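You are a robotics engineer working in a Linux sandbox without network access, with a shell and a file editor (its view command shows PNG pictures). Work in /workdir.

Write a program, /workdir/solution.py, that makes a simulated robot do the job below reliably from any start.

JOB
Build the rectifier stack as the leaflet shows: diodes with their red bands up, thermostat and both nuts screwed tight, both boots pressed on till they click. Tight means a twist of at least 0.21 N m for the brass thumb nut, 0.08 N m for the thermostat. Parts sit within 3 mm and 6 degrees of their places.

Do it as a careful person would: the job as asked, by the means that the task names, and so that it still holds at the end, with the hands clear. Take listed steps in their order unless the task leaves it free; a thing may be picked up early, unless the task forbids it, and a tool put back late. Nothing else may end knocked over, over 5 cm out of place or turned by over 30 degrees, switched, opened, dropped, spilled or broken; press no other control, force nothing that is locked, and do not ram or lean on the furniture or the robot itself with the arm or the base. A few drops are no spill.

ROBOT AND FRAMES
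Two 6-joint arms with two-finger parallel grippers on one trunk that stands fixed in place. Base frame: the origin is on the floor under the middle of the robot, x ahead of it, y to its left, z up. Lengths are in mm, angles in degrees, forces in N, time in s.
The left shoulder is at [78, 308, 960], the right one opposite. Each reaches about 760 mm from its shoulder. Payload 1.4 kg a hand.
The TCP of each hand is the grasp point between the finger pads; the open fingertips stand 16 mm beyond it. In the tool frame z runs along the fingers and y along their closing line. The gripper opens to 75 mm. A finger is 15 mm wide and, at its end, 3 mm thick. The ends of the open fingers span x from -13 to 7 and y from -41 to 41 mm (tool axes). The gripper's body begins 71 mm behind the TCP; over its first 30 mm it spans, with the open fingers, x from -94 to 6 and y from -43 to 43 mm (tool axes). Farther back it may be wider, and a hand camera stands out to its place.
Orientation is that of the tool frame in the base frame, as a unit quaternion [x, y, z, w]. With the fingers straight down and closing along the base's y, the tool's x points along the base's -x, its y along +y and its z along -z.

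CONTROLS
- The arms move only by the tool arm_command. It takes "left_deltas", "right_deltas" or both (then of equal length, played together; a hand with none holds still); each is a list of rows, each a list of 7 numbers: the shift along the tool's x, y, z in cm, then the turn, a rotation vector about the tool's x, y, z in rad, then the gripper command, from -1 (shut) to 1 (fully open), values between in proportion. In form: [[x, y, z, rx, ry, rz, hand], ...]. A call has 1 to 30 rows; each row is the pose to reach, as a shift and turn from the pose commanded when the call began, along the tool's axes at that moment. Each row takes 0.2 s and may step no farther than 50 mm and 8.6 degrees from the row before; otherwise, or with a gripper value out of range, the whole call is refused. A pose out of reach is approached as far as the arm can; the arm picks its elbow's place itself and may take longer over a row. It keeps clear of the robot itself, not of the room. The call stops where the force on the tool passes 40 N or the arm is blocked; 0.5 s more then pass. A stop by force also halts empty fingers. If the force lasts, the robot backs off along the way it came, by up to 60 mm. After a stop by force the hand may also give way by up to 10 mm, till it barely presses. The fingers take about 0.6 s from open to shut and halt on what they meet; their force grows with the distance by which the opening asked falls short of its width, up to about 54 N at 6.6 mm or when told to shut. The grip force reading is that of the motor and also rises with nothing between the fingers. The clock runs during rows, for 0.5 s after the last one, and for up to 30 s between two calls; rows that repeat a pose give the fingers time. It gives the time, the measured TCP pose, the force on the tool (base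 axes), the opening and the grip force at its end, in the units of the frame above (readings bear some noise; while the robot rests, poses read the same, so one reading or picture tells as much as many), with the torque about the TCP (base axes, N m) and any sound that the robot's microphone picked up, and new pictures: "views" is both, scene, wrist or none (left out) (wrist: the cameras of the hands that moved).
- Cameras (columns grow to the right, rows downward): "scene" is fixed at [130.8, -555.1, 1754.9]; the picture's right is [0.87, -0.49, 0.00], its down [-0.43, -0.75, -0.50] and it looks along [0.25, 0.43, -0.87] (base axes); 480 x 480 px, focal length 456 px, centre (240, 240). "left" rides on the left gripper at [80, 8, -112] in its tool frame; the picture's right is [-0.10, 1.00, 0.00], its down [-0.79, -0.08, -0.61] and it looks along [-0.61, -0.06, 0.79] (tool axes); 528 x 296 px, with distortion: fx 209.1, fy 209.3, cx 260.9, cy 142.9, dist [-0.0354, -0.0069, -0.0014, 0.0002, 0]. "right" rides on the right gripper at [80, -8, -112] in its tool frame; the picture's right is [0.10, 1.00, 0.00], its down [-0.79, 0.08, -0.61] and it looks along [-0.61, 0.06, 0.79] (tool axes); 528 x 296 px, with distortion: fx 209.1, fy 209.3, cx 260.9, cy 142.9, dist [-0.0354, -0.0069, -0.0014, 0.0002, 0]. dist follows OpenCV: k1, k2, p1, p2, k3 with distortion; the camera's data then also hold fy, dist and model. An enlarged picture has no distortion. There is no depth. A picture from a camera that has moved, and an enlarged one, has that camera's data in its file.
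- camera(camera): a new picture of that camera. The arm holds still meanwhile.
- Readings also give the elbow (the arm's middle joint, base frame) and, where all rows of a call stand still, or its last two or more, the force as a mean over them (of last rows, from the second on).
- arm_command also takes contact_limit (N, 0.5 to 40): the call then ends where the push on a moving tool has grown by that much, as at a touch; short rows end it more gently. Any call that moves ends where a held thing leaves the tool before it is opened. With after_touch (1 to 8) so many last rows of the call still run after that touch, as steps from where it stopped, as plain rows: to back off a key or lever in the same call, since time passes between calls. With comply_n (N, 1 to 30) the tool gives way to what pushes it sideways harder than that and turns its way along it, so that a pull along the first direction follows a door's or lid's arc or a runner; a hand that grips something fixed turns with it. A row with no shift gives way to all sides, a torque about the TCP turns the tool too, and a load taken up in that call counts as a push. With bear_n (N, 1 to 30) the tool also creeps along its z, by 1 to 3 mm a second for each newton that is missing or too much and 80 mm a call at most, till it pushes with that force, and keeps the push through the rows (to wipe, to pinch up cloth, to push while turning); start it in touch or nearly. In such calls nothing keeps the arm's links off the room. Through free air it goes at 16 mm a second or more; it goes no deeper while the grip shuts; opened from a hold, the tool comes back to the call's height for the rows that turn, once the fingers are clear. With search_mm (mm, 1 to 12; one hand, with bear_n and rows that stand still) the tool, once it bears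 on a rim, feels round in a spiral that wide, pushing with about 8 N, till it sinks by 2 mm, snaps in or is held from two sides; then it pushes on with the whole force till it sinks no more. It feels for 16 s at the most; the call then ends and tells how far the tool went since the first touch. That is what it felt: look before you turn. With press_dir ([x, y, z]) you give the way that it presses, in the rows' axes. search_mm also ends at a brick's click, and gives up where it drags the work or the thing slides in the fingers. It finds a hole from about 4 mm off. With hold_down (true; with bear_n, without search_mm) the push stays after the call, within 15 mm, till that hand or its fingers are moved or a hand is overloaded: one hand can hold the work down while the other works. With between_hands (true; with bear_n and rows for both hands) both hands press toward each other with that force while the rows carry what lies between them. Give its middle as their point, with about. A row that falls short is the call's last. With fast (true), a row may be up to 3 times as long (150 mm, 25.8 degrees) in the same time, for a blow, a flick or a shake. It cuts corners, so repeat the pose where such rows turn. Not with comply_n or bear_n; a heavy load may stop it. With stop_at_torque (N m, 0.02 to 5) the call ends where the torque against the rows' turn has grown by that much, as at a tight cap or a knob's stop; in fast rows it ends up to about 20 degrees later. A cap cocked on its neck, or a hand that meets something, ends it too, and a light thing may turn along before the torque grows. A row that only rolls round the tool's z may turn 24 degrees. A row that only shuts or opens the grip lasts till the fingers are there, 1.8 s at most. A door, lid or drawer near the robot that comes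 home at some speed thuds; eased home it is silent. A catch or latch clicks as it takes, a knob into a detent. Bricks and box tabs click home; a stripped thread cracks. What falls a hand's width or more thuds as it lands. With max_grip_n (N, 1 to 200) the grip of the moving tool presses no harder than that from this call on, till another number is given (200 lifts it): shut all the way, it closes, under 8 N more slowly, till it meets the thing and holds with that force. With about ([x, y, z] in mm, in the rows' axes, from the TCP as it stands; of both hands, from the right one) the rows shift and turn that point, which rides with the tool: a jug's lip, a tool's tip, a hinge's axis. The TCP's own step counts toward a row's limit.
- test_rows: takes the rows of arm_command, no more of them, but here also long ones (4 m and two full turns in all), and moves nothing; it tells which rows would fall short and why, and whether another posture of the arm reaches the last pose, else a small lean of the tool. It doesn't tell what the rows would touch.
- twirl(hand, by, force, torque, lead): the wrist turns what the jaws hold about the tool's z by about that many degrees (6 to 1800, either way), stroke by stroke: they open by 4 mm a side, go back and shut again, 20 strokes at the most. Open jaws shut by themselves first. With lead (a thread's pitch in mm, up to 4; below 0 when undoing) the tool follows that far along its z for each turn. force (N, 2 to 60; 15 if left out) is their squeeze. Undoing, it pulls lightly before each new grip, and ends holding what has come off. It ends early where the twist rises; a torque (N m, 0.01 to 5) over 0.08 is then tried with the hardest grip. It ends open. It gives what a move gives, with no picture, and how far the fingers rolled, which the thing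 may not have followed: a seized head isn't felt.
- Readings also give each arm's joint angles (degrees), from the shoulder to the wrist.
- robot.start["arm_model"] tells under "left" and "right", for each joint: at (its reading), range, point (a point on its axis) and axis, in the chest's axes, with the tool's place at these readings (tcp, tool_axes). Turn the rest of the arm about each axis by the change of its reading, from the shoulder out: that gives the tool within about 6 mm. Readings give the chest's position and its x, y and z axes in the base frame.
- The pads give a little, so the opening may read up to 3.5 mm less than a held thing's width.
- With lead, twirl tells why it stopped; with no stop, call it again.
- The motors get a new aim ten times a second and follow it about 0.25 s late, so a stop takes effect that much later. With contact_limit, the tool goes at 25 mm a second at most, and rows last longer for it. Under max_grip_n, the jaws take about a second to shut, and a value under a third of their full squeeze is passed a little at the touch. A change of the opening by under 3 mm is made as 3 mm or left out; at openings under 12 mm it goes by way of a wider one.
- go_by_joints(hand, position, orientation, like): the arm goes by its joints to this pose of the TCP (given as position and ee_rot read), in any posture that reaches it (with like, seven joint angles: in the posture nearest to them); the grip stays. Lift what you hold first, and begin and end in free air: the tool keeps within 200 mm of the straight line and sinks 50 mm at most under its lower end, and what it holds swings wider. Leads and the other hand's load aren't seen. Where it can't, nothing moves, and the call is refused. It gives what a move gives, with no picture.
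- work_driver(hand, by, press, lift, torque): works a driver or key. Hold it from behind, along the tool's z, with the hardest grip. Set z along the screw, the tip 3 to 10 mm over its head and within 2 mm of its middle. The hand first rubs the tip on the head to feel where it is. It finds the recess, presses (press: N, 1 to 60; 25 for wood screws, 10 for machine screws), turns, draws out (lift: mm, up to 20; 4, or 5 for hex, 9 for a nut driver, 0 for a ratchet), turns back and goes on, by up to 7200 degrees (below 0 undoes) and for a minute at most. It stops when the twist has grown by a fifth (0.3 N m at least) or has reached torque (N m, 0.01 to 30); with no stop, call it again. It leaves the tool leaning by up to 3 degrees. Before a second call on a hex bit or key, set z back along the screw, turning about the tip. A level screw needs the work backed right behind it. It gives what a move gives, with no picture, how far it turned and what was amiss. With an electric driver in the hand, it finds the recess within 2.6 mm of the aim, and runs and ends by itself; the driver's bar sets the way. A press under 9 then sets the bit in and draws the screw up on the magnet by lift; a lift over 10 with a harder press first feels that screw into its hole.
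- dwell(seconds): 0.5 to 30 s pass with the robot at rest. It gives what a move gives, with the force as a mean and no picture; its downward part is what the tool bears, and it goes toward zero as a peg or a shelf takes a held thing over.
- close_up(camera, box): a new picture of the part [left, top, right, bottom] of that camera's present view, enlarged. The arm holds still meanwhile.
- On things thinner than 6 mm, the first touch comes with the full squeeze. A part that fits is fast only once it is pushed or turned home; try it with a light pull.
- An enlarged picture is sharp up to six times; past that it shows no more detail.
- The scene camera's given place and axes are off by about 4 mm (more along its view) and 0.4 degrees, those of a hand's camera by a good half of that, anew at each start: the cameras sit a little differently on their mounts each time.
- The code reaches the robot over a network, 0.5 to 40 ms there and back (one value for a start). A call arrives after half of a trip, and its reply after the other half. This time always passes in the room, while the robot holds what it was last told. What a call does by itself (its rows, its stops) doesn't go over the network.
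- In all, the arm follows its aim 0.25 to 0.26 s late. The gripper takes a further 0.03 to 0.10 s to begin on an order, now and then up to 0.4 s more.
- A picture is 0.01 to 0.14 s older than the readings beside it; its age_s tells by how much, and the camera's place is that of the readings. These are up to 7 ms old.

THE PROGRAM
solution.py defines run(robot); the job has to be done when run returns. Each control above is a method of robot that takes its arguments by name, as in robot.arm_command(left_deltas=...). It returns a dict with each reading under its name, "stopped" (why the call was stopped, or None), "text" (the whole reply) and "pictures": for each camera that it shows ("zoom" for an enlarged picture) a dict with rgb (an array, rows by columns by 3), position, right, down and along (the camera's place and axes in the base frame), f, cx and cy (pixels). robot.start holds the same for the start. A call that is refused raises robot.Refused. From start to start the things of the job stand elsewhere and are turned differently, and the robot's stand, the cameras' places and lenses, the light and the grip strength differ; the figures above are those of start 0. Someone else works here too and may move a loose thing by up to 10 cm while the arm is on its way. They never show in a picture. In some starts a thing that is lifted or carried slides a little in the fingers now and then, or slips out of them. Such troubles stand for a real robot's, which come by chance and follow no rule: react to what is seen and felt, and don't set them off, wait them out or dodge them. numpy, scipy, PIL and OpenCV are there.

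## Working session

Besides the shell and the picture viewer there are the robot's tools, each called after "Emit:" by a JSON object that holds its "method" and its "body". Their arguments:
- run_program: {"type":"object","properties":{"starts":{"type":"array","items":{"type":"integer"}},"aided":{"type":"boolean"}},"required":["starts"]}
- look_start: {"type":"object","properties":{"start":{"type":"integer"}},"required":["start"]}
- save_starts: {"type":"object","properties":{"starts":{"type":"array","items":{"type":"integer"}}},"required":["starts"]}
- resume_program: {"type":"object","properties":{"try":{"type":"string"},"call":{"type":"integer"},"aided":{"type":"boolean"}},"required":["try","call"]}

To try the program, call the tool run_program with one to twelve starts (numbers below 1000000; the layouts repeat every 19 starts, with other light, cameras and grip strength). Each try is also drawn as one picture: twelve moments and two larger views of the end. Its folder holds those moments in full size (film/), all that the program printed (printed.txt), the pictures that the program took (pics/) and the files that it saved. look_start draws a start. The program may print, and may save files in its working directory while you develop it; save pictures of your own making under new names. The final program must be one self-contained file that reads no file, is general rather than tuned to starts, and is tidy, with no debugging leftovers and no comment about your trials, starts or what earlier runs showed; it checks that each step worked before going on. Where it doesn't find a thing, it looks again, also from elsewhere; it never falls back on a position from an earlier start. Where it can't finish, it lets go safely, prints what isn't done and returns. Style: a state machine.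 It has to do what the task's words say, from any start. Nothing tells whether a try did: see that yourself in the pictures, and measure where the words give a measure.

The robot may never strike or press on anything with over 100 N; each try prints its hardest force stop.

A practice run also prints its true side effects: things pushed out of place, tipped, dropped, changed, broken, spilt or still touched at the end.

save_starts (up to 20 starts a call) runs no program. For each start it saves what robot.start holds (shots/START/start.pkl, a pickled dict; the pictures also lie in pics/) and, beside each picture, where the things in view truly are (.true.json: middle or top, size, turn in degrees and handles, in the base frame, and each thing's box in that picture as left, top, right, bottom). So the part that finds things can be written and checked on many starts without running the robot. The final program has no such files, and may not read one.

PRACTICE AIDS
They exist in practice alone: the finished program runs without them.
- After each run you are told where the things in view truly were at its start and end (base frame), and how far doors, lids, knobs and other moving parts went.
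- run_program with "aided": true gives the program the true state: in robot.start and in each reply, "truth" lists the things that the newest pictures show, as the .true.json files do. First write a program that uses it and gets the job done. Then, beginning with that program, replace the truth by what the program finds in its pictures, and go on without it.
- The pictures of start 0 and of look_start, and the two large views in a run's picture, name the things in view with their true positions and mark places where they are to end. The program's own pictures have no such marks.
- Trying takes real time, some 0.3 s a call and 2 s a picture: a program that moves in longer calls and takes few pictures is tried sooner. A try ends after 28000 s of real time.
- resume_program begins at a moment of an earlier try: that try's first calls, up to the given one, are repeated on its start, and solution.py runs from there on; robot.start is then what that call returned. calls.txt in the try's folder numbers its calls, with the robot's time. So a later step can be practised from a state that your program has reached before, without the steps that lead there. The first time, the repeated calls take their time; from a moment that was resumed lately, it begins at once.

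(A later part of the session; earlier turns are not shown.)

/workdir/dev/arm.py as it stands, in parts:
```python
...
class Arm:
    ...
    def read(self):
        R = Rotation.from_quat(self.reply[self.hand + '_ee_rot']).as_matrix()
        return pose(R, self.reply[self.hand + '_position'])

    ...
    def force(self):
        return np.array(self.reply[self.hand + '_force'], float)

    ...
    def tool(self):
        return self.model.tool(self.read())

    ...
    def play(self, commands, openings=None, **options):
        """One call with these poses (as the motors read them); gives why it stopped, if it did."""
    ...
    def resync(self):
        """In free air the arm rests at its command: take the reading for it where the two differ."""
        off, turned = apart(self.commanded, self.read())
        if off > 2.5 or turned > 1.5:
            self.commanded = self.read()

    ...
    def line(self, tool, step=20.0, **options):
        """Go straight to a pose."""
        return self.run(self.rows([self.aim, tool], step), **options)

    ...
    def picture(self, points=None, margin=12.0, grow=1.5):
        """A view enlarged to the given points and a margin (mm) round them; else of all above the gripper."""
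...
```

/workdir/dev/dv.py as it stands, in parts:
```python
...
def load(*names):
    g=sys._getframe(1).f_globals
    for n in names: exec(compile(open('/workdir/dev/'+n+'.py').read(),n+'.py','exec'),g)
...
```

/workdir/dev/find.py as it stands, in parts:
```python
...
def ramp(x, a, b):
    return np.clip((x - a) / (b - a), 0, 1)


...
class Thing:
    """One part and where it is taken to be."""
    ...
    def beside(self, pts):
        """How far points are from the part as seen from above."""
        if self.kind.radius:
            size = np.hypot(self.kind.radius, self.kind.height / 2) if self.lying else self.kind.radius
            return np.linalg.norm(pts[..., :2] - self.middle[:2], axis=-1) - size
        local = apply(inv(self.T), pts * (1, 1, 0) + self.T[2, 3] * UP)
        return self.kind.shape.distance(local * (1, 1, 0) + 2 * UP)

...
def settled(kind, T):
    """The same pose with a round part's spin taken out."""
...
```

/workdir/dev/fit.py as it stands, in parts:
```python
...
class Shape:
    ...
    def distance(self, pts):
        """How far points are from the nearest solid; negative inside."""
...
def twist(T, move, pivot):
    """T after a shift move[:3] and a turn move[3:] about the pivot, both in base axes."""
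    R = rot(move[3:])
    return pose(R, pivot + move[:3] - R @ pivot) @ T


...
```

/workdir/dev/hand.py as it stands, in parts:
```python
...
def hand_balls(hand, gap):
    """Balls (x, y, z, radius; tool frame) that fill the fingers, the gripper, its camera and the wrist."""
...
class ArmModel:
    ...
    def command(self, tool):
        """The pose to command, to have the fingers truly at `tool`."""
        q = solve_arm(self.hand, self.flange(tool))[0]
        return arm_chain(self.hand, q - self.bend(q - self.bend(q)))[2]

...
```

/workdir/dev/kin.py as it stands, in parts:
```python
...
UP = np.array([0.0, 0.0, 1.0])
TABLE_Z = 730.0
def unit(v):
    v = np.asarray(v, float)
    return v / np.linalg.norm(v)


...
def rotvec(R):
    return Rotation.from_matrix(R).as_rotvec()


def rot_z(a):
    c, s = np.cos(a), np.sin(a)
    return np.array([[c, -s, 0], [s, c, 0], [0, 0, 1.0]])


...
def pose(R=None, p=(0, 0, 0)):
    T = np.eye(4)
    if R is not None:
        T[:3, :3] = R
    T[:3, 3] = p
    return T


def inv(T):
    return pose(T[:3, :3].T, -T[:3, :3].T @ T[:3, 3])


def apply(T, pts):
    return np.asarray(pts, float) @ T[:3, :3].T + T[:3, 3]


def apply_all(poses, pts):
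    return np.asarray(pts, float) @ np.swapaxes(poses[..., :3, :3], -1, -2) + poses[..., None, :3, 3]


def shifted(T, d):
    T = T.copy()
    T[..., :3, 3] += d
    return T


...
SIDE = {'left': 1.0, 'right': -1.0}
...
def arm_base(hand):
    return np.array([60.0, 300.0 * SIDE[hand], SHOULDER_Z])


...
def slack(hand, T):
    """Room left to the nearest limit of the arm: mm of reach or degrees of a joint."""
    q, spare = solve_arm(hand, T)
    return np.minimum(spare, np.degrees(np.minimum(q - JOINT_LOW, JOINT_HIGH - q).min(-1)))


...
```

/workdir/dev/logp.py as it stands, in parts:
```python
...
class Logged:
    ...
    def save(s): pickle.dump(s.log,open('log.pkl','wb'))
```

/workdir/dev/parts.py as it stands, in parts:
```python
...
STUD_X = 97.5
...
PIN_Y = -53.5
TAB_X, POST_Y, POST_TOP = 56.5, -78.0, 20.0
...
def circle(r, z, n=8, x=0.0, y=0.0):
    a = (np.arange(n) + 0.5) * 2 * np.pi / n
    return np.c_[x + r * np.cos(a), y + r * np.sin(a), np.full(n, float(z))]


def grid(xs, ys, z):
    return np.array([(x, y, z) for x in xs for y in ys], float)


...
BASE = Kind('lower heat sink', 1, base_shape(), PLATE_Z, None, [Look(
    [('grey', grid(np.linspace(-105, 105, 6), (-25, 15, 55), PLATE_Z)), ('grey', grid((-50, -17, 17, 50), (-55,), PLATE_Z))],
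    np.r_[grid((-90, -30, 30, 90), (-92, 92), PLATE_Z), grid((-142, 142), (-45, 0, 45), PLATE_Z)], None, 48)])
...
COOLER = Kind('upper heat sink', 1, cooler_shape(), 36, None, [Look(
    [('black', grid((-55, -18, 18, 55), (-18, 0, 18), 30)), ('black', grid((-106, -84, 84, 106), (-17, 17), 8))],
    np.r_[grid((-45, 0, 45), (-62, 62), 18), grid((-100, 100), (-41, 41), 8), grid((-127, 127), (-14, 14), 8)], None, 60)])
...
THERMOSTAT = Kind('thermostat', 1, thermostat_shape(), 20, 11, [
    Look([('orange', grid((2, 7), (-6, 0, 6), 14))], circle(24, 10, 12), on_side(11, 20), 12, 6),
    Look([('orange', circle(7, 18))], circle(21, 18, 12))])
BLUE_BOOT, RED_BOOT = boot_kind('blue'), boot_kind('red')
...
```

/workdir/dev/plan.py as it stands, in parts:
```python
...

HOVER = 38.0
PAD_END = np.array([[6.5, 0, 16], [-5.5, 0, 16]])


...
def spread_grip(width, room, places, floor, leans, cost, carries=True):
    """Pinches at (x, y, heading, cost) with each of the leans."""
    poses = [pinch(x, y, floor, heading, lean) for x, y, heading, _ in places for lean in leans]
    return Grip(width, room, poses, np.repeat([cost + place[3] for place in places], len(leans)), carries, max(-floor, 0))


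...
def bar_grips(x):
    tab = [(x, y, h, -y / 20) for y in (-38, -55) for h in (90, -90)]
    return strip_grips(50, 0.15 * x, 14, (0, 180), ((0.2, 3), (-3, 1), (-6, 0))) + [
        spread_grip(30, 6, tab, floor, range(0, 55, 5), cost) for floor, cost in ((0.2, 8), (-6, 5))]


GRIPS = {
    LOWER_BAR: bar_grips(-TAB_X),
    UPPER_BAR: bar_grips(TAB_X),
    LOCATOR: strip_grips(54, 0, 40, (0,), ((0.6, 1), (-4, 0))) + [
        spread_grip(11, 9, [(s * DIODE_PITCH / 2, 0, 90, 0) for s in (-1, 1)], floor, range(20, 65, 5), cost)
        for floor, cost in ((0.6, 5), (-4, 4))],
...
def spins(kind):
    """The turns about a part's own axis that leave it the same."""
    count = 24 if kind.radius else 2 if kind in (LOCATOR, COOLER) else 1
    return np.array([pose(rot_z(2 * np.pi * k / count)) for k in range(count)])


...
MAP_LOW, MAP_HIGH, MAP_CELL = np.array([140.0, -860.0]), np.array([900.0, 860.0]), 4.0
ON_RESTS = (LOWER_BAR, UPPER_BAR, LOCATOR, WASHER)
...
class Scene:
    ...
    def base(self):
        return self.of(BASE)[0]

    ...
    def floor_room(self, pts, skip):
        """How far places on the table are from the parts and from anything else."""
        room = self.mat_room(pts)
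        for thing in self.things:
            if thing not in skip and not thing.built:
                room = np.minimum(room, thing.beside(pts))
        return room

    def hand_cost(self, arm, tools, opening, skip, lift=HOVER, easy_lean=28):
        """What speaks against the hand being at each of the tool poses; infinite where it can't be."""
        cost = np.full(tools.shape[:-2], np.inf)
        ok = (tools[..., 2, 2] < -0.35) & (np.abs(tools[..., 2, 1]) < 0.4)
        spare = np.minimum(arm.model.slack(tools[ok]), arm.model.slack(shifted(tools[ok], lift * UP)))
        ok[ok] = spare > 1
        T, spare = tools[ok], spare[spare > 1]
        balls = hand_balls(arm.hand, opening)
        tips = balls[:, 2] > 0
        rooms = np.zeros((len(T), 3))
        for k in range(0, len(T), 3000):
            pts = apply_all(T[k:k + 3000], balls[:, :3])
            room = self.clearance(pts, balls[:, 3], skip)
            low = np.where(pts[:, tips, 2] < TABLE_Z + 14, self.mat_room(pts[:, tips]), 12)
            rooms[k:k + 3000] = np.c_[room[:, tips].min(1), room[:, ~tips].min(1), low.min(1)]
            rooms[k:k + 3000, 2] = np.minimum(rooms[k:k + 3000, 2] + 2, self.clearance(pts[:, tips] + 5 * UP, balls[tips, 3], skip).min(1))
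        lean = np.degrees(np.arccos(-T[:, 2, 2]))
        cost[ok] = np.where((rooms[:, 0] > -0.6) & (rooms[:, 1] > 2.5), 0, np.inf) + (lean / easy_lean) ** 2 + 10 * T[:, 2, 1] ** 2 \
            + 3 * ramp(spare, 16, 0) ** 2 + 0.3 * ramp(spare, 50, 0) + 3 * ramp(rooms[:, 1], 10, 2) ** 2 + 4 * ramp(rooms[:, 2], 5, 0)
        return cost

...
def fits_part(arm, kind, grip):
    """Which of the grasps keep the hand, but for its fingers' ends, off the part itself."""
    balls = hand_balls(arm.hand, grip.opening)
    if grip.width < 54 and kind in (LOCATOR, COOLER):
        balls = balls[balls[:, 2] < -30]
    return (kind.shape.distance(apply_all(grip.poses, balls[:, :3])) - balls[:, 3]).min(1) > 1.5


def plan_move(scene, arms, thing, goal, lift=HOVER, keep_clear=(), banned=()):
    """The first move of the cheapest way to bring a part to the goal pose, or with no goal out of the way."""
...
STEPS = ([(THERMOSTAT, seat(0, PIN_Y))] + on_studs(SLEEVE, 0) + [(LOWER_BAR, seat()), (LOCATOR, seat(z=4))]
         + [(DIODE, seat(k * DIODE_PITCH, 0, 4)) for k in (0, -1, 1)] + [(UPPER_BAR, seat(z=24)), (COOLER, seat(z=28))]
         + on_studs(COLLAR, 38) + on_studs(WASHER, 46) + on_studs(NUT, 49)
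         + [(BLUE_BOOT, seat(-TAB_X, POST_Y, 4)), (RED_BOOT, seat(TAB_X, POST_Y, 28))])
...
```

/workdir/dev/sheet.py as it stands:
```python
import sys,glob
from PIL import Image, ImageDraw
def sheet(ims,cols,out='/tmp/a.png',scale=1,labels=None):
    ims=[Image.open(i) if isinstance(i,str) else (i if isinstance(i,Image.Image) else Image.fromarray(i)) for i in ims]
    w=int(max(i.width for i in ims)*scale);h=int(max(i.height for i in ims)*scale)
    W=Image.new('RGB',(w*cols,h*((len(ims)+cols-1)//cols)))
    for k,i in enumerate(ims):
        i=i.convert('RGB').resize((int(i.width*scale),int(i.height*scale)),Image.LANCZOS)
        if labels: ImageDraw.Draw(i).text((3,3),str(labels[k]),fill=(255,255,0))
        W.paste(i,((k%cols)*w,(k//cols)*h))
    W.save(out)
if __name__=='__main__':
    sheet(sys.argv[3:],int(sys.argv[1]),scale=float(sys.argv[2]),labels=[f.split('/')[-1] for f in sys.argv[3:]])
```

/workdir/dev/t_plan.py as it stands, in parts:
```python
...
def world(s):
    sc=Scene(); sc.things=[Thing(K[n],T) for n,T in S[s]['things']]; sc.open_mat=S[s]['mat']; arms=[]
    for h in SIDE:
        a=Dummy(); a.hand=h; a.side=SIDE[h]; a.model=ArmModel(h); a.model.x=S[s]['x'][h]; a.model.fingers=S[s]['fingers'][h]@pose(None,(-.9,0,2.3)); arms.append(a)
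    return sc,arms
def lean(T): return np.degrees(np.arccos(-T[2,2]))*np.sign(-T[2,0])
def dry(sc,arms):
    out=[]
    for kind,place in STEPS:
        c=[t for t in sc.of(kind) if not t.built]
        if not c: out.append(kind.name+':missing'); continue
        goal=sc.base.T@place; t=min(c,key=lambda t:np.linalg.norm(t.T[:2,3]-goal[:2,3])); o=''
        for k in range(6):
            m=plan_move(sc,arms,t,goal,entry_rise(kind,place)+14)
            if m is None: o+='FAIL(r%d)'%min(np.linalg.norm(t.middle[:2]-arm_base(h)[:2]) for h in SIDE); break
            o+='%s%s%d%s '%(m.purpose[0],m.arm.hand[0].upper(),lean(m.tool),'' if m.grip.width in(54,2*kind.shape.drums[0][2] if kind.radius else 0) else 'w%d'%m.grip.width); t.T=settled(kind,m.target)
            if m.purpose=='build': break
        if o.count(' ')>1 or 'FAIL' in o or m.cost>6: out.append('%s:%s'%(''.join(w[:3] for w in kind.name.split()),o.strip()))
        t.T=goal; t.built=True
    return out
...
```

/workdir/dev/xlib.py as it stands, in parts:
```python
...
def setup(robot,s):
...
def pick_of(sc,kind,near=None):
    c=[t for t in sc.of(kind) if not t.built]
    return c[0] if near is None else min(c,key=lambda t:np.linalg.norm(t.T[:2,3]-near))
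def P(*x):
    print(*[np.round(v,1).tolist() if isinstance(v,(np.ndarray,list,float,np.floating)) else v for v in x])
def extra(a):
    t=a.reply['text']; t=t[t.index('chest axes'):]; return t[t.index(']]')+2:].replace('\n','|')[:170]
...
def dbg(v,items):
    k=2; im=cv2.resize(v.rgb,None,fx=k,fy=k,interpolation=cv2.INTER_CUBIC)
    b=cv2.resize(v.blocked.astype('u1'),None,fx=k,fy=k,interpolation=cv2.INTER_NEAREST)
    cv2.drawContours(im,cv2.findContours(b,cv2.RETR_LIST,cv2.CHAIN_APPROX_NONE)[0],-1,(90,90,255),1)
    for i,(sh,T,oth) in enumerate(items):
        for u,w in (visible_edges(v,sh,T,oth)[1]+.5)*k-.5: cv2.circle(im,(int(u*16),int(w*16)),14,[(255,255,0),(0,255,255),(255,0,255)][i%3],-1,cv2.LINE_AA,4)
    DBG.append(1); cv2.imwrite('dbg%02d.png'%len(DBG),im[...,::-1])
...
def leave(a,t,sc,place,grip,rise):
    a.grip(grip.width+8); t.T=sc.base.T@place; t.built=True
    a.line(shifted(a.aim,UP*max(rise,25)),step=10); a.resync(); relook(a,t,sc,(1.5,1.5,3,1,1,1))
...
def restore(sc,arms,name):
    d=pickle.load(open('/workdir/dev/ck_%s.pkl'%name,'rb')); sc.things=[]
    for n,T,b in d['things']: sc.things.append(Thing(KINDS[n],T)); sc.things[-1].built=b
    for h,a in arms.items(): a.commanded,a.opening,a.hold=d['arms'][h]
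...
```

View /tmp/a.png

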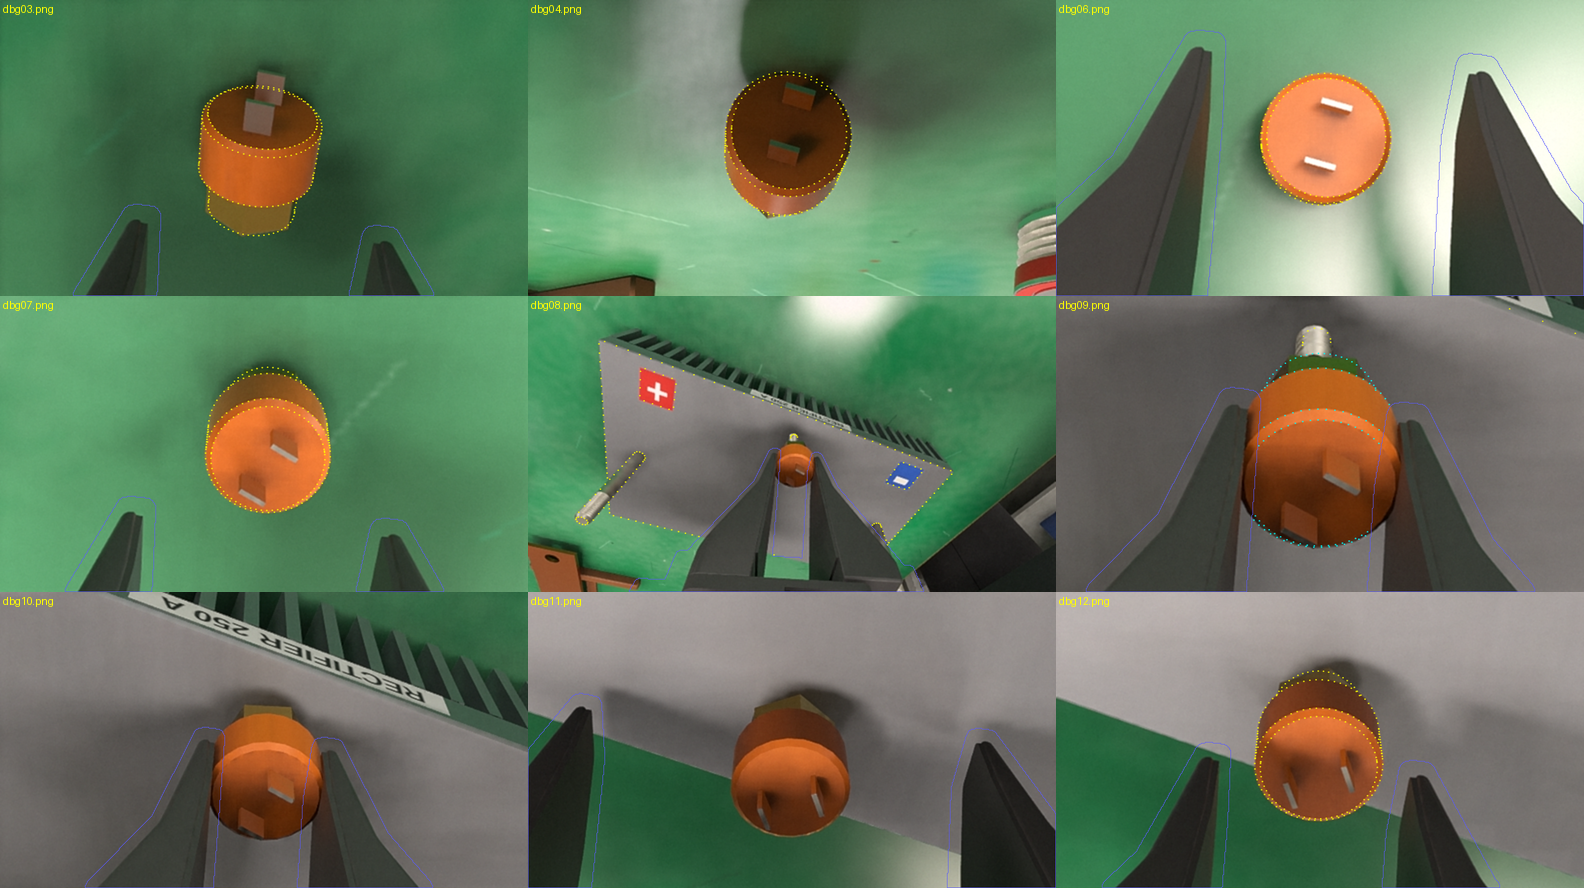

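```bash
cd /workdir/dev; cat >> xlib.py <<'E'
def about(T,centre,deg): return twist(T,np.r_[0,0,0,0,0,np.radians(deg)],centre)
def stroke_range(a,sc,t,T,centre,opening,most=150):
    A=np.arange(-240,241,5); ok=np.isfinite(sc.hand_cost(a,np.array([about(T,centre,d) for d in A]),opening,[t],0))&(a.model.slack(np.array([about(T,centre,d) for d in A]))>8)
    lo=hi=len(A)//2
    while lo>0 and ok[lo-1]: lo-=1
    while hi<len(A)-1 and ok[hi+1]: hi+=1
    cut=max(A[hi]-A[lo]-most,0)/2
    return A[hi]-cut,A[lo]+cut
def stroke(a,T,centre,now,first,last,width,force,pitch,rate=15):
    cmd=lambda d,dz=0: a.model.command(shifted(about(T,centre,d),UP*dz)); C=[];O=[]
    if now!=first:
        C+=[a.commanded]; O+=[width+9]
        for d in np.linspace(now,first,int(abs(first-now)/22)+2)[1:]: C.append(cmd(d)); O.append(width+9)
        C+=[C[-1]]*2; O+=[width+9]*2
        C+=[C[-1]]*2; O+=[0]*2
    for d in np.linspace(first,last,int(abs(first-last)/rate)+2)[1:]: C.append(cmd(d,pitch*(d-first)/360)); O.append(0)
    C+=[C[-1]]*2; O+=[0]*2
    st=a.play(C,O,fast=True,max_grip_n=force)
    lag=np.degrees(rotvec(a.read()[:3,:3]@a.commanded[:3,:3].T))
    P('F%d'%force,(a.tool[:3,3]-about(T,centre,last)[:3,3]),'tq',round(a.reply[a.hand+'_wrist_torque'][2],3),'lag',lag[2],'Fz',a.force[2],'gap',a.gap,extra(a)[:60])
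E
cat > x10.py <<'E'

def run(robot):
    robot=Logged(robot)
    try:
        arms,sc=setup(robot,2); restore(sc,arms,'t0'); a=arms['right']; t=pick_of(sc,THERMOSTAT); a.resync()
        T=shifted(a.tool,-UP*11); centre=(T@a.hold)[:3,3]
        a.line(shifted(a.aim,-UP*10),step=3); P('down',a.tool[:3,3]-T[:3,3],a.force)
        first,last=stroke_range(a,sc,t,T,centre,31); P(first,last); now=0; T1=shifted(T,UP*2)
        stroke(a,T1,centre,0,0,last,22,8,1); now=last
        for k,f in enumerate([6]*9+[10,15,22,30,40,54]):
            stroke(a,shifted(T,UP*max(2-.4*k,0)),centre,now,first,last if k<9 else first-50,22,f,1); now=last if k<9 else first-50
            if k in(2,5,8,14):
                v=a.picture(apply(sc.base.T@STEPS[0][1],circle(20,10))); dbg(v,[])
        leave(a,t,sc,STEPS[0][1],GRIPS[THERMOSTAT][0],20)
    finally: robot.save()
E
./mk.sh kin.py fit.py parts.py hand.py arm.py find.py plan.py logp.py xlib.py x10.py
```

```text
(no output)
```

Emit:
{"method": "resume_program", "body": {"try": "022_start2", "call": 134}}

```text
start 2: the program ran to its end; ended at 332 s after 24 calls; force stops 0; side effects: none; picture: runs/023_start2/film.png
truly, at the start (base frame, mm): lower heat sink middle [387.0, -81.0, 785.0], turned 3.0 degrees; lower bus bar middle [538.0, 231.0, 752.0], turned -87.0 degrees; upper bus bar middle [374.0, -385.0, 747.0], turned 165.0 degrees; diode locator middle [657.0, -60.0, 745.0], turned -77.0 degrees; disc diode middle [506.0, 402.0, 740.0], turned 152.0 degrees; disc diode middle [311.0, 178.0, 740.0], turned 143.0 degrees; disc diode middle [237.0, 316.0, 740.0], turned 146.0 degrees; upper heat sink middle [757.0, 346.0, 748.0], turned -82.0 degrees; stud sleeve middle [447.0, -249.0, 748.0],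 turned -160.0 degrees; insulating collar middle [635.0, -599.0, 734.0], turned 177.0 degrees; thrust washer middle [531.0, -564.0, 743.0], turned -70.0 degrees; stud sleeve middle [636.0, -284.0, 748.0], turned -71.0 degrees; insulating collar middle [441.0, -567.0, 734.0], turned 84.0 degrees; thrust washer middle [579.0, -546.0, 743.0], turned -70.0 degrees; blue terminal boot middle [407.0, 268.0, 739.0], turned -32.0 degrees; red terminal boot middle [632.0, 105.0, 739.0], turned 98.0 degrees
truly, at the end (base frame, mm): lower heat sink middle [387.0, -81.0, 785.0], turned 3.0 degrees; lower bus bar middle [538.0, 231.0, 752.0], turned -87.0 degrees; upper bus bar middle [374.0, -385.0, 747.0], turned 165.0 degrees; diode locator middle [657.0, -60.0, 745.0], turned -77.0 degrees; disc diode middle [506.0, 402.0, 740.0], turned 152.0 degrees; disc diode middle [311.0, 178.0, 740.0], turned 143.0 degrees; disc diode middle [237.0, 316.0, 740.0], turned 146.0 degrees; upper heat sink middle [757.0, 346.0, 748.0], turned -82.0 degrees; stud sleeve middle [447.0, -249.0, 748.0], turned -160.0 degrees; insulating collar middle [635.0, -599.0, 734.0], turned 177.0 degrees; thrust washer middle [531.0, -564.0, 743.0], turned -70.0 degrees; stud sleeve middle [636.0, -284.0, 748.0], turned -71.0 degrees; insulating collar middle [441.0, -567.0, 734.0], turned 84.0 degrees; thrust washer middle [579.0, -546.0, 743.0], turned -70.0 degrees; blue terminal boot middle [407.0, 268.0, 739.0], turned -32.0 degrees; red terminal boot middle [632.0, 105.0, 739.0], turned 98.0 degrees
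down [0.3, 0.2, 3.1] [1.0, 0.6, 4.2]
-10.0 -160.0
F8 [0.6, -0.4, 0.6] tq 0.0 lag 0.4 Fz 2.6 gap 20.9 
F6 [0.6, -0.3, -1.3] tq 0.0 lag 0.7 Fz -0.1 gap 21.2 
F6 [0.4, -0.1, -1.3] tq -0.0 lag 0.4 Fz -0.3 gap 21.1 
F6 [0.6, -0.5, -0.8] tq 0.0 lag 0.6 Fz 0.4 gap 21.2 
F6 [0.1, 0.3, -0.6] tq 0.0 lag 0.6 Fz 1.1 gap 21.1 
F6 [0.5, -1.2, -1.4] tq -0.0 lag 0.2 Fz 0.0 gap 21.1 
F6 [0.6, -1.0, -0.9] tq 0.0 lag 0.6 Fz -0.7 gap 21.2 
F6 [-0.2, 0.7, -1.0] tq 0.0 lag 1.1 Fz -1.1 gap 21.2 
F6 [-0.8, 0.9, -0.4] tq 0.0 lag 0.7 Fz -1.2 gap 21.4 
F6 [-0.9, 0.8, -0.9] tq 0.1 lag 1.1 Fz 0.0 gap 21.2 
F10 [1.7, 0.6, -0.3] tq 0.1 lag 1.1 Fz 0.7 gap 21.1 
F15 [1.9, 0.8, -0.8] tq 0.1 lag 1.2 Fz 0.5 gap 21.1 
F22 [1.3, 0.1, -0.6] tq 0.1 lag 1.2 Fz -0.4 gap 20.7 
F30 [2.0, 0.7, -0.5] tq 0.2 lag 1.7 Fz 0.3 gap 20.5 
F40 [1.5, -0.0, -1.2] tq 0.2 lag 1.6 Fz 1.0 gap 20.5 
F54 [0.7, 0.7, -0.0] tq 0.2 lag 2.0 Fz -0.6 gap 20.3 
look thermostat 0.8 [-1.2, 1.0, 0.9]
```

```bash
cd /workdir/dev; python - <<'E'
import pickle
L=pickle.load(open('/workdir/runs/023_start2/log.pkl','rb'))
for e in L[1:]:
    if e[0]=='arm_command':
        r=e[2]; print(r['right_wrist_torque'],r.get('right_mean force'),r['right_grip_force'],[k for k in r if 'sound' in k or 'mean' in k and 'force' not in k],end=' | ')
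E
python sheet.py 3 0.5 ../runs/023_start2/dbg0*.png; grep -i -v "^F\|^down" ../runs/023_start2/printed.txt | head
```

```text
[0.1, 0.11, 0.02] None 28.6 [] | [-0.07, 0.07, 0.04] [3.55, 0.99, 2.2] 11.5 [] | [0.0, -0.03, 0.02] [4.19, 1.44, -0.1] 6.6 [] | [-0.05, 0.01, -0.03] [3.61, 1.59, -0.64] 6.1 [] | [-0.07, 0.04, 0.01] [3.53, 1.2, -0.14] 6.6 [] | [0.04, -0.02, 0.02] [3.3, 0.89, 0.31] 6.4 [] | [0.02, -0.01, -0.01] [2.1, 0.51, 0.31] 6.4 [] | [-0.08, -0.05, 0.04] [3.53, 1.46, 0.55] 6.1 [] | [0.01, -0.06, 0.05] [-0.81, 0.57, -1.6] 6.8 [] | [-0.01, -0.03, 0.04] [3.34, 1.49, -0.26] 3.1 [] | [0.03, -0.03, 0.08] [3.07, 1.62, -0.94] 7.1 [] | [0.0, -0.04, 0.12] [-2.99, -1.14, 0.41] 9.1 [] | [-0.03, -0.02, 0.09] [-2.97, -1.3, 0.28] 8.8 [] | [0.03, 0.16, 0.13] [1.92, 0.64, 0.0] 18.4 [] | [0.05, 0.11, 0.15] [-2.86, -1.52, -0.95] 26.9 [] | [0.03, 0.03, 0.19] [-0.38, -0.59, -0.07] 39.8 [] | [0.12, 0.22, 0.17] [-1.4, -1.63, -0.3] 50.2 [] | [0.02, -0.01, 0.05] [-2.68, -1.62, 0.2] 0.1 [] | [-0.01, -0.05, 0.0] None 0.0 [] | -10.0 -160.0
look thermostat 0.8 [-1.2, 1.0, 0.9]
```

View /tmp/a.png

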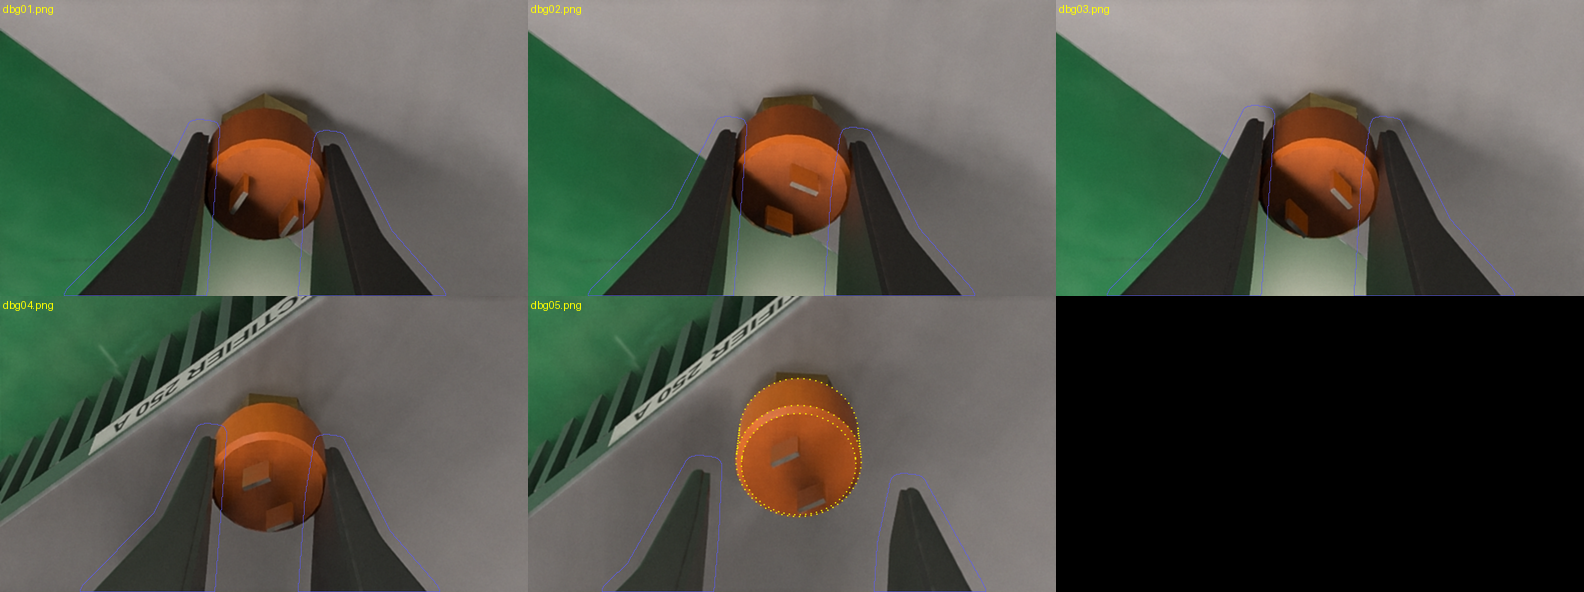

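```bash
cd /workdir/dev; sed -i "s/'tq',round(a.reply\[a.hand+'_wrist_torque'\]\[2\],3)/'tq%.2f'%a.reply[a.hand+'_wrist_torque'][2]/" xlib.py
cat > x10.py <<'E'

def run(robot):
    robot=Logged(robot)
    try:
        arms,sc=setup(robot,2); restore(sc,arms,'t0'); a=arms['right']; t=pick_of(sc,THERMOSTAT); a.resync()
        T=shifted(a.tool,-UP*11); centre=(T@a.hold)[:3,3]
        a.line(shifted(a.aim,-UP*10),step=3); P('down',a.tool[:3,3]-T[:3,3],a.force)
        first,last=-10,-160; now=0; T1=shifted(T,UP*2)
        stroke(a,T1,centre,0,0,last,22,8,1); now=last
        for k in range(7):
            stroke(a,shifted(T,UP*max(2-.3*k,0)),centre,now,first,last,22,15,1)
        for k in range(16):
            stroke(a,T,centre,now,-55,-115,22,54,1); now=-115
            v=a.picture(apply(sc.base.T@STEPS[0][1],circle(10,20)),margin=4); dbg(v,[])
        leave(a,t,sc,STEPS[0][1],GRIPS[THERMOSTAT][0],20)
    finally: robot.save()
E
./mk.sh kin.py fit.py parts.py hand.py arm.py find.py plan.py logp.py xlib.py x10.py
```

```text
(no output)
```

Emit:
{"method": "resume_program", "body": {"try": "022_start2", "call": 134}}

```text
start 2: the program ran to its end; ended at 359 s after 44 calls; force stops 0; side effects: none; picture: runs/024_start2/film.png
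truly, at the start (base frame, mm): lower heat sink middle [387.0, -81.0, 785.0], turned 3.0 degrees; lower bus bar middle [538.0, 231.0, 752.0], turned -87.0 degrees; upper bus bar middle [374.0, -385.0, 747.0], turned 165.0 degrees; diode locator middle [657.0, -60.0, 745.0], turned -77.0 degrees; disc diode middle [506.0, 402.0, 740.0], turned 152.0 degrees; disc diode middle [311.0, 178.0, 740.0], turned 143.0 degrees; disc diode middle [237.0, 316.0, 740.0], turned 146.0 degrees; upper heat sink middle [757.0, 346.0, 748.0], turned -82.0 degrees; stud sleeve middle [447.0, -249.0, 748.0], turned -160.0 degrees; insulating collar middle [635.0, -599.0, 734.0], turned 177.0 degrees; thrust washer middle [531.0, -564.0, 743.0], turned -70.0 degrees; stud sleeve middle [636.0, -284.0, 748.0], turned -71.0 degrees; insulating collar middle [441.0, -567.0, 734.0], turned 84.0 degrees; thrust washer middle [579.0, -546.0, 743.0], turned -70.0 degrees; blue terminal boot middle [407.0, 268.0, 739.0], turned -32.0 degrees; red terminal boot middle [632.0, 105.0, 739.0], turned 98.0 degrees
truly, at the end (base frame, mm): lower heat sink middle [386.0, -81.0, 785.0], turned 3.0 degrees; lower bus bar middle [538.0, 231.0, 752.0], turned -87.0 degrees; upper bus bar middle [374.0, -385.0, 747.0], turned 165.0 degrees; diode locator middle [657.0, -60.0, 745.0], turned -77.0 degrees; disc diode middle [506.0, 402.0, 740.0], turned 152.0 degrees; disc diode middle [311.0, 178.0, 740.0], turned 143.0 degrees; upper heat sink middle [757.0, 346.0, 748.0], turned -82.0 degrees; stud sleeve middle [447.0, -249.0, 748.0], turned -160.0 degrees; insulating collar middle [635.0, -599.0, 734.0], turned 177.0 degrees; thrust washer middle [531.0, -564.0, 743.0], turned -70.0 degrees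; stud sleeve middle [636.0, -284.0, 748.0], turned -71.0 degrees; insulating collar middle [441.0, -567.0, 734.0], turned 84.0 degrees; thrust washer middle [579.0, -546.0, 743.0], turned -70.0 degrees; blue terminal boot middle [407.0, 268.0, 739.0], turned -32.0 degrees; red terminal boot middle [632.0, 105.0, 739.0], turned 98.0 degrees; brass thumb nut middle [709.0, -466.0, 737.0], turned 114.0 degrees
down [0.3, 0.2, 3.1] [1.1, 0.7, 4.2]
F8 [0.3, 0.3, 0.6] tq0.04 lag 0.6 Fz 2.7 gap 20.9 
F15 [0.5, -0.0, -1.2] tq0.01 lag 0.6 Fz -0.1 gap 21.1 
F15 [0.6, -0.6, -1.2] tq-0.04 lag 0.3 Fz -0.5 gap 20.9 
F15 [1.1, -0.7, -0.3] tq0.01 lag 0.3 Fz 0.9 gap 21.1 
F15 [0.6, -0.0, -0.7] tq0.04 lag 0.6 Fz 1.6 gap 21.1 
F15 [0.7, -0.8, -0.8] tq0.03 lag 0.7 Fz 0.0 gap 21.1 
F15 [0.5, -0.6, -0.5] tq0.02 lag 0.4 Fz 1.2 gap 21.1 
F15 [0.1, 0.5, -1.0] tq0.10 lag 1.1 Fz 0.0 gap 21.1 
F54 [0.6, -1.2, -0.7] tq0.37 lag 3.1 Fz -1.2 gap 20.3 
F54 [0.4, -1.1, -0.7] tq0.37 lag 3.1 Fz 0.3 gap 20.3 
F54 [0.5, -0.8, -0.6] tq0.43 lag 3.3 Fz 0.6 gap 20.3 
F54 [0.2, -0.9, -1.1] tq0.39 lag 2.9 Fz 0.7 gap 20.3 
F54 [0.3, -0.4, -0.8] tq0.36 lag 3.2 Fz 0.4 gap 20.3 
F54 [0.4, -0.8, -0.6] tq0.38 lag 3.1 Fz -0.4 gap 20.3 
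F54 [0.5, -0.7, -0.7] tq0.39 lag 2.9 Fz 0.8 gap 20.3 
F54 [0.5, -0.8, -0.4] tq0.38 lag 3.1 Fz -0.3 gap 20.3 
F54 [0.5, -0.8, -0.5] tq0.40 lag 3.0 Fz -0.1 gap 20.3 
F54 [0.5, -0.8, -0.6] tq0.40 lag 3.1 Fz 0.3 gap 20.3 
F54 [0.5, -1.0, -0.9] tq0.38 lag 3.0 Fz 0.1 gap 20.3 
F54 [0.4, -1.0, -1.2] tq0.43 lag 3.0 Fz 0.9 gap 20.3 
F54 [0.3, -1.0, -1.1] tq0.42 lag 3.3 Fz 0.0 gap 20.3 
F54 [0.3, -1.0, -0.9] tq0.39 lag 2.7 Fz -0.2 gap 20.3 
F54 [0.2, -0.9, -0.9] tq0.35 lag 2.9 Fz 0.6 gap 20.3 
F54 [0.1, -0.5, -1.5] tq0.40 lag 2.7 Fz -1.3 gap 20.3 
look thermostat 0.6 [-1.6, 1.0, 1.6]
```

```bash
cd /workdir/dev; python - <<'E'
from sheet import *
import glob
sheet([Image.open(f).crop((330,100,730,500)) for f in sorted(glob.glob('../runs/024_start2/dbg*.png'))[:16]],8,scale=.4,labels=range(16))
E
```

```text
(no output)
```

View /tmp/a.png

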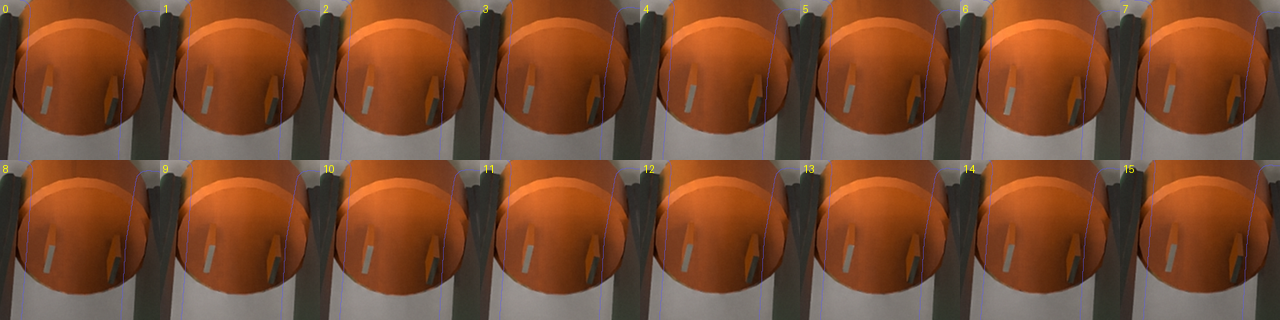

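```bash
cd /workdir/dev
python - <<'E'
s=open('plan.py').read()
s=s.replace("spread_grip(30, 6, tab, floor, range(0, 55, 5), cost) for floor, cost in ((0.2, 8), (-6, 5))]","spread_grip(30, 6, tab, floor, range(0, 55, 5), cost, False) for floor, cost in ((0.2, 3), (-4, 2))]")
s=s.replace("lean = np.degrees(np.arccos(-T[:, 2, 2]))","lean = np.degrees(np.arccos(np.clip(T[:, 2, :3] @ STIFF, -1, 1)))")
s=s.replace("HOVER = 38.0\n","HOVER = 38.0\nSTIFF = unit([-44, 0, -250])\n")
s+='''

# ---------------------------------------------------------- towing the base

TRAIL = 260.0
BASE_RIM = np.r_[grid(np.linspace(-120, 120, 17), (-70, 70), 0), grid((-120, 120), np.linspace(-55, 55, 8), 0)]


def towed(T, side, shift):
    """The poses of the base while one stud is pulled along a line and the rest trails after it."""
    stud, tail = apply(T, [(side * STUD_X, 0, 0), (side * (STUD_X - TRAIL), 0, 0)])
    count = int(np.linalg.norm(shift) / 15) + 1
    poses = []
    for _ in range(count):
        stud = stud + shift / count
        along = unit(stud - tail)
        tail = stud - TRAIL * along
        poses.append(pose(rot_z(np.arctan2(side * along[1], side * along[0])), stud - STUD_X * along))
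    return poses


def far_approaches(scene, arms):
    """For each part that only a leaning hand gets at: the low balls of the hand in some grasps, and their costs."""
    found = []
    for thing in scene.things:
        if thing.kind is BASE or thing.built or min(reaches(thing.middle)) < 480:
            continue
        balls, costs = [], []
        for arm in arms:
            for grip in GRIPS[thing.kind]:
                tools = (thing.T @ spins(thing.kind))[:, None] @ grip.poses[fits_part(arm, thing.kind, grip)]
                tools = tools.reshape(-1, 4, 4)
                cost = scene.hand_cost(arm, tools, grip.opening, scene.things) + (0 if grip.carries else 6)
                hand = hand_balls(arm.hand, grip.opening)
                hand = hand[(hand[:, 2] < -30) | (hand[:, 2] > 14)]
                for k in np.flatnonzero(cost < min(cost.min(initial=np.inf) + 5, 20))[::2]:
                    balls.append(np.c_[apply(tools[k], hand[:, :3]), hand[:, 3]])
                    costs.append(cost[k])
        if costs:
            keep = np.linspace(0, len(costs) - 1, min(len(costs), 40)).astype(int)
            found.append((np.array(balls)[keep], np.array(costs)[keep] - min(costs)))
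    return found


def reaches(point):
    """How far a point is from each arm's axis."""
    return [np.linalg.norm((point - arm_base(hand))[:2]) for hand in SIDE]


def site_cost(T, approaches):
    """What speaks against building with the base at pose T."""
    cost = 0.0
    for x, y, weight in ((-STUD_X, 0, 1), (STUD_X, 0, 1), (0, PIN_Y, 0.5), (-TAB_X, POST_Y, 0.3), (TAB_X, POST_Y, 0.3)):
        point = apply(T, [x, y, 0])
        near, far = sorted(reaches(point))
        cost += weight * ((max(near - 455, 0) / 20) ** 2 + (max(far - 500, 0) / 60) ** 2 + (max(250 - point[0], 0) / 15) ** 2)
    for balls, costs in approaches:
        room = (BASE.shape.distance(apply(inv(T), balls[..., :3])) - balls[..., 3]).min(1)
        cost += min((costs + 3 * ramp(room, 25, 10) + 30 * ramp(room, 10, -5)).min(), 30)
    return cost


def plan_tow(scene, arms):
    """The first pull (stud, shift) toward a better site, the poses on the whole way there, and the parts in that way."""
    base = scene.base
    approaches = far_approaches(scene, arms)
    loose = [thing for thing in scene.things if thing is not base and not thing.built]
    small = [thing for thing in loose if thing.kind.radius and thing.kind not in ON_RESTS]
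    middles = np.array([thing.middle * (1, 1, 0) + (TABLE_Z + 20) * UP for thing in small]).reshape(-1, 3)
    sizes = np.array([np.hypot(thing.kind.radius, thing.lying * thing.kind.height / 2) for thing in small])
    gaps = BASE.shape.distance(apply(inv(base.T), middles)) - sizes
    best = (site_cost(base.T, approaches), None, [], [])
    for shift in grid(np.arange(-200, 1, 20), np.arange(-125, 126, 25), 0):
        for sides in ((1,), (-1,), (1, -1), (-1, 1)):
            if np.linalg.norm(shift) < 30:
                continue
            way = [base.T]
            for side in sides:
                way += towed(way[-1], side, shift + apply(base.T, [side * STUD_X, 0, 0]) - apply(way[-1], [side * STUD_X, 0, 0]))
            rim = apply_all(np.array(way), BASE_RIM).reshape(-1, 3)
            moved = base.beside(rim)
            room = scene.floor_room(rim[moved > 6], small + [base])
            if (room < np.minimum(0.25 * moved[moved > 6], 14)).any():
                continue
            left = BASE.shape.distance(apply_all(np.array([inv(T) for T in way]), middles)) - sizes
            crowded = (left.min(0) < np.minimum(gaps - 4, 16)) | (left[-1] < np.minimum(gaps - 4, 28))
            cost = 1.5 * len(sides) + 2.0 * crowded.sum() + np.linalg.norm(shift) / 200
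            if cost < best[0]:
                cost += site_cost(way[-1], approaches)
            if cost < best[0]:
                best = (cost, (sides[0], shift), way, [thing for thing, yes in zip(small, crowded) if yes])
    return best[1:]
'''
open('plan.py','w').write(s)
s=open('t_plan.py').read()
s=s.replace("def dry(sc,arms):\n    out=[]\n","""def dry(sc,arms):
    out=[]
    for k in range(10):
        pull,way,block=plan_tow(sc,arms)
        if pull is None: break
        for t in block:
            m=plan_move(sc,arms,t,None,keep_clear=[Thing(BASE,T) for T in way])
            out.append('clear '+t.kind.name[:4]+('' if m else 'FAIL'))
            if m: t.T=settled(t.kind,m.target)
        sc.base.T=towed(sc.base.T,*pull)[-1]; out.append('tow%+d%s'%(pull[0],pull[1][:2].astype(int).tolist()))
    out.append('at %s %d c%.0f'%(sc.base.T[:2,3].astype(int).tolist(),np.degrees(np.arctan2(*sc.base.T[1::-1,0])),site_cost(sc.base.T,far_approaches(sc,arms))))
""").replace("def lean(T): return np.degrees(np.arccos(-T[2,2]))","def lean(T): return np.degrees(np.arccos(-np.clip(T[2,2],-1,1)))").replace("in(54,2*","in(54,50,2*")
open('t_plan.py','w').write(s)
E
(python t_plan.py 0 1 2 3 4 5 6 7 8 9 > /tmp/p1.txt 2>&1 &  python t_plan.py 10 11 12 13 14 15 16 17 18 > /tmp/p2.txt 2>&1; wait); cat /tmp/p1.txt /tmp/p2.txt
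```

```text
0 clear diod | clear coll | tow-1[-200, -25] | at [378, 49] -57 c0 | the:rR42 rL50 bL10 | lowbar:bL-10 | loc:rL45w11 bL10 | uppheasin:dL34 bL49 | nut:rR40w28 bL10w28 | nut:bR25w28 | bluboo:bL-29 16s
1 tow-1[-20, -125] | at [331, 114] 148 c1 | the:rR49 bL10 | uppheasin:dL21w8 dL18w8 FAIL(r553) 8s
2 tow-1[-40, 125] | at [341, 4] -21 c0 | the:rR19 rR50 bR10 | loc:dL49 bL24 | uppheasin:dL52w8 dL25w8 dL22w8 dL19w8 dL19w8 bL5 | nut:rR44w28 bR10w28 | bluboo:rL10 bR45 | redboo:rL25 bR-30 21s
3 clear coll | clear nut | tow+1[-200, -50] | at [397, 22] -126 c1 | the:rR10 rL50 bL10 | loc:rL50w11 bL10 | uppheasin:dL42w8 dL36w8 dL33w8 dL30w8 dL27w8 dL27w8 | nut:bR25w28 | redboo:rL10 bL-30 19s
4 tow+1[-120, -125] | at [331, 132] 150 c2 | the:rL26 rR50 bL10 | uppbar:rR23 bL10 | uppheasin:FAIL(r738) | bluboo:rL10 bL-30 | redboo:rL20 bL-30 16s
5 at [342, -158] -171 c2 | the:rR24 rR50 bR10 | uppheasin:dL24w8 dL24w8 dL21w8 dL21w8 dL18w8 bL-10 | bluboo:bL29 | redboo:rR14 bL-30 17s
6 clear coll | clear slee | clear ther | clear diod | tow+1[-180, 0] | tow-1[-200, -100] | at [330, 89] 80 c1 | the:rR10 rL50 bL10 | sle:bR55 | lowbar:dL25w30 dL20w30 dL20w30 dL15w30 bL5 | loc:rL45w11 bL10 | uppheasin:dL49w8 dL43w8 dL40w8 dL40w8 dL34w8 FAIL(r622) | nut:rR44w28 bL10w28 | bluboo:rL49 bL10 29s
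7 clear diod | clear ther | tow-1[-140, -100] | at [415, -6] -55 c2 | the:rL10 rR50 bR10 | lowbar:rL34 bR4 | loc:rL46w11 bR10 | uppheasin:dL49w8 dL34w8 FAIL(r599) | nut:bR24w28 | bluboo:rL30 bR-30 | redboo:rL10 bL-30 30s
8 clear coll | clear ther | tow-1[-200, -25] | at [372, 98] -49 c1 | the:rR50 bR10 | loc:rL39w11 bL14 | uppheasin:dL34w8 dL31w8 dL28w8 dL25w8 dL25w8 dL22w8 | nut:rR45w28 bL10w28 | bluboo:bL-35 23s
9 clear diod | tow-1[-140, -75] | tow+1[-80, -25] | at [384, 31] -72 c0 | the:rR-24 bL10 | loc:rL38w11 bL10 | uppbar:rR20 bL14 | uppheasin:dL34 bL34 27s
10 clear nut | clear diod | tow-1[-200, -100] | at [342, 135] -42 c1 | the:rL10 rL50 bL10 | lowbar:bL-5 | uppheasin:dL33w8 dL21w8 dL30w8 FAIL(r551) | nut:rR30w28 bL10w28 | bluboo:bL51 14s
11 clear coll | clear slee | tow+1[-200, -50] | tow+1[-40, -25] | at [353, 35] 140 c0 | the:rR28 rL50 bL10 | lowbar:bL30 | loc:rL40w11 bL10 | uppheasin:FAIL(r697) | collar:missing | bluboo:bL-28 13s
12 tow+1[-60, 50] | at [345, -66] 10 c0 | the:rR3 rR50 bR10 | uppbar:bR52 | uppheasin:dL25w8 dL22w8 dL19w8 dL19w8 bL14 | collar:missing | bluboo:rR9 bR-30 18s
13 clear slee | tow+1[-140, -125] | at [391, 41] -111 c1 | the:rL15 rL50 bL10 | lowbar:dL18w30 bL35 | uppbar:dR44 dR39 FAIL(r694) | uppheasin:dL46w8 dL34w8 dL34w8 FAIL(r606) | col:FAIL(r741) | nut:bR24w28 | nut:rR30w28 bR10w28 36s
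14 clear nut | clear nut | tow+1[-200, -100] | at [359, -11] -121 c0 | the:FAIL(r697) | loc:rL35w11 bL10 | uppheasin:bL49 6s
15 clear diod | tow+1[0, 125] | at [338, -68] 7 c1 | the:rR50 bR10 | loc:rR25w11 bR10 | uppheasin:dL45w8 bL44 | bluboo:rL9 bR50 | redboo:bL50 10s
16 tow+1[-100, 75] | at [326, -36] 44 c1 | the:rR50 bR10 | loc:rR35w11 bR10 | uppbar:rR14 bL10 | uppheasin:dL42w8 dL21w8 dL21w8 dL18w8 bL42 | nut:rR29w28 bR10w28 | bluboo:rL9 bR45 24s
17 tow-1[-180, 25] | tow-1[-80, 25] | at [340, -40] 44 c0 | the:FAIL(r673) | loc:rL35w11 bL10 | uppheasin:dL43w8 dL22w8 dL19w8 dL16w8 bL0 | col:rR45 bL10 | bluboo:bL-34 17s
18 clear coll | clear slee | tow+1[-100, -100] | at [443, -5] -104 c2 | the:rR14 rL50 bL10 | loc:rL35w11 bR10 | uppheasin:dL36w8 dL24w8 dL18w8 dL18w8 dL15w8 bL19 | nut:bR25w28 | nut:rR30w28 bR10w28 18s
```

```bash
cd /workdir/dev; cat > t_m2.py <<'E'
from t_plan import *
ims=[]
for s in range(19):
    sc,arms=world(s); m=sc.open_mat
    pts=np.stack(list(np.meshgrid(MAP_LOW[0]+4*np.arange(m.shape[1]),MAP_LOW[1]+4*np.arange(m.shape[0])))+[0*m],-1)
    im=np.dstack([np.where(m>0,200,0)]*3).astype('u1')
    for t in sc.things:
        if t.kind in (COOLER,BLUE_BOOT,RED_BOOT,BASE): im[t.beside(pts)<=0]=(0,0,255) if t.kind is COOLER else (255,0,0)
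    for h in SIDE:
        r=np.hypot(*(pts[...,:2]-arm_base(h)[:2]).T).T
        for R in (550,650): im[abs(r-R)<2]=(0,160,0)
    ims.append(cv2.resize(np.ascontiguousarray(im.transpose(1,0,2)[::-1,::-1])[:130,40:400],None,fx=1.1,fy=1.1))
sheet(ims,4,labels=range(19))
E
python t_m2.py
```

```text
(no output)
```

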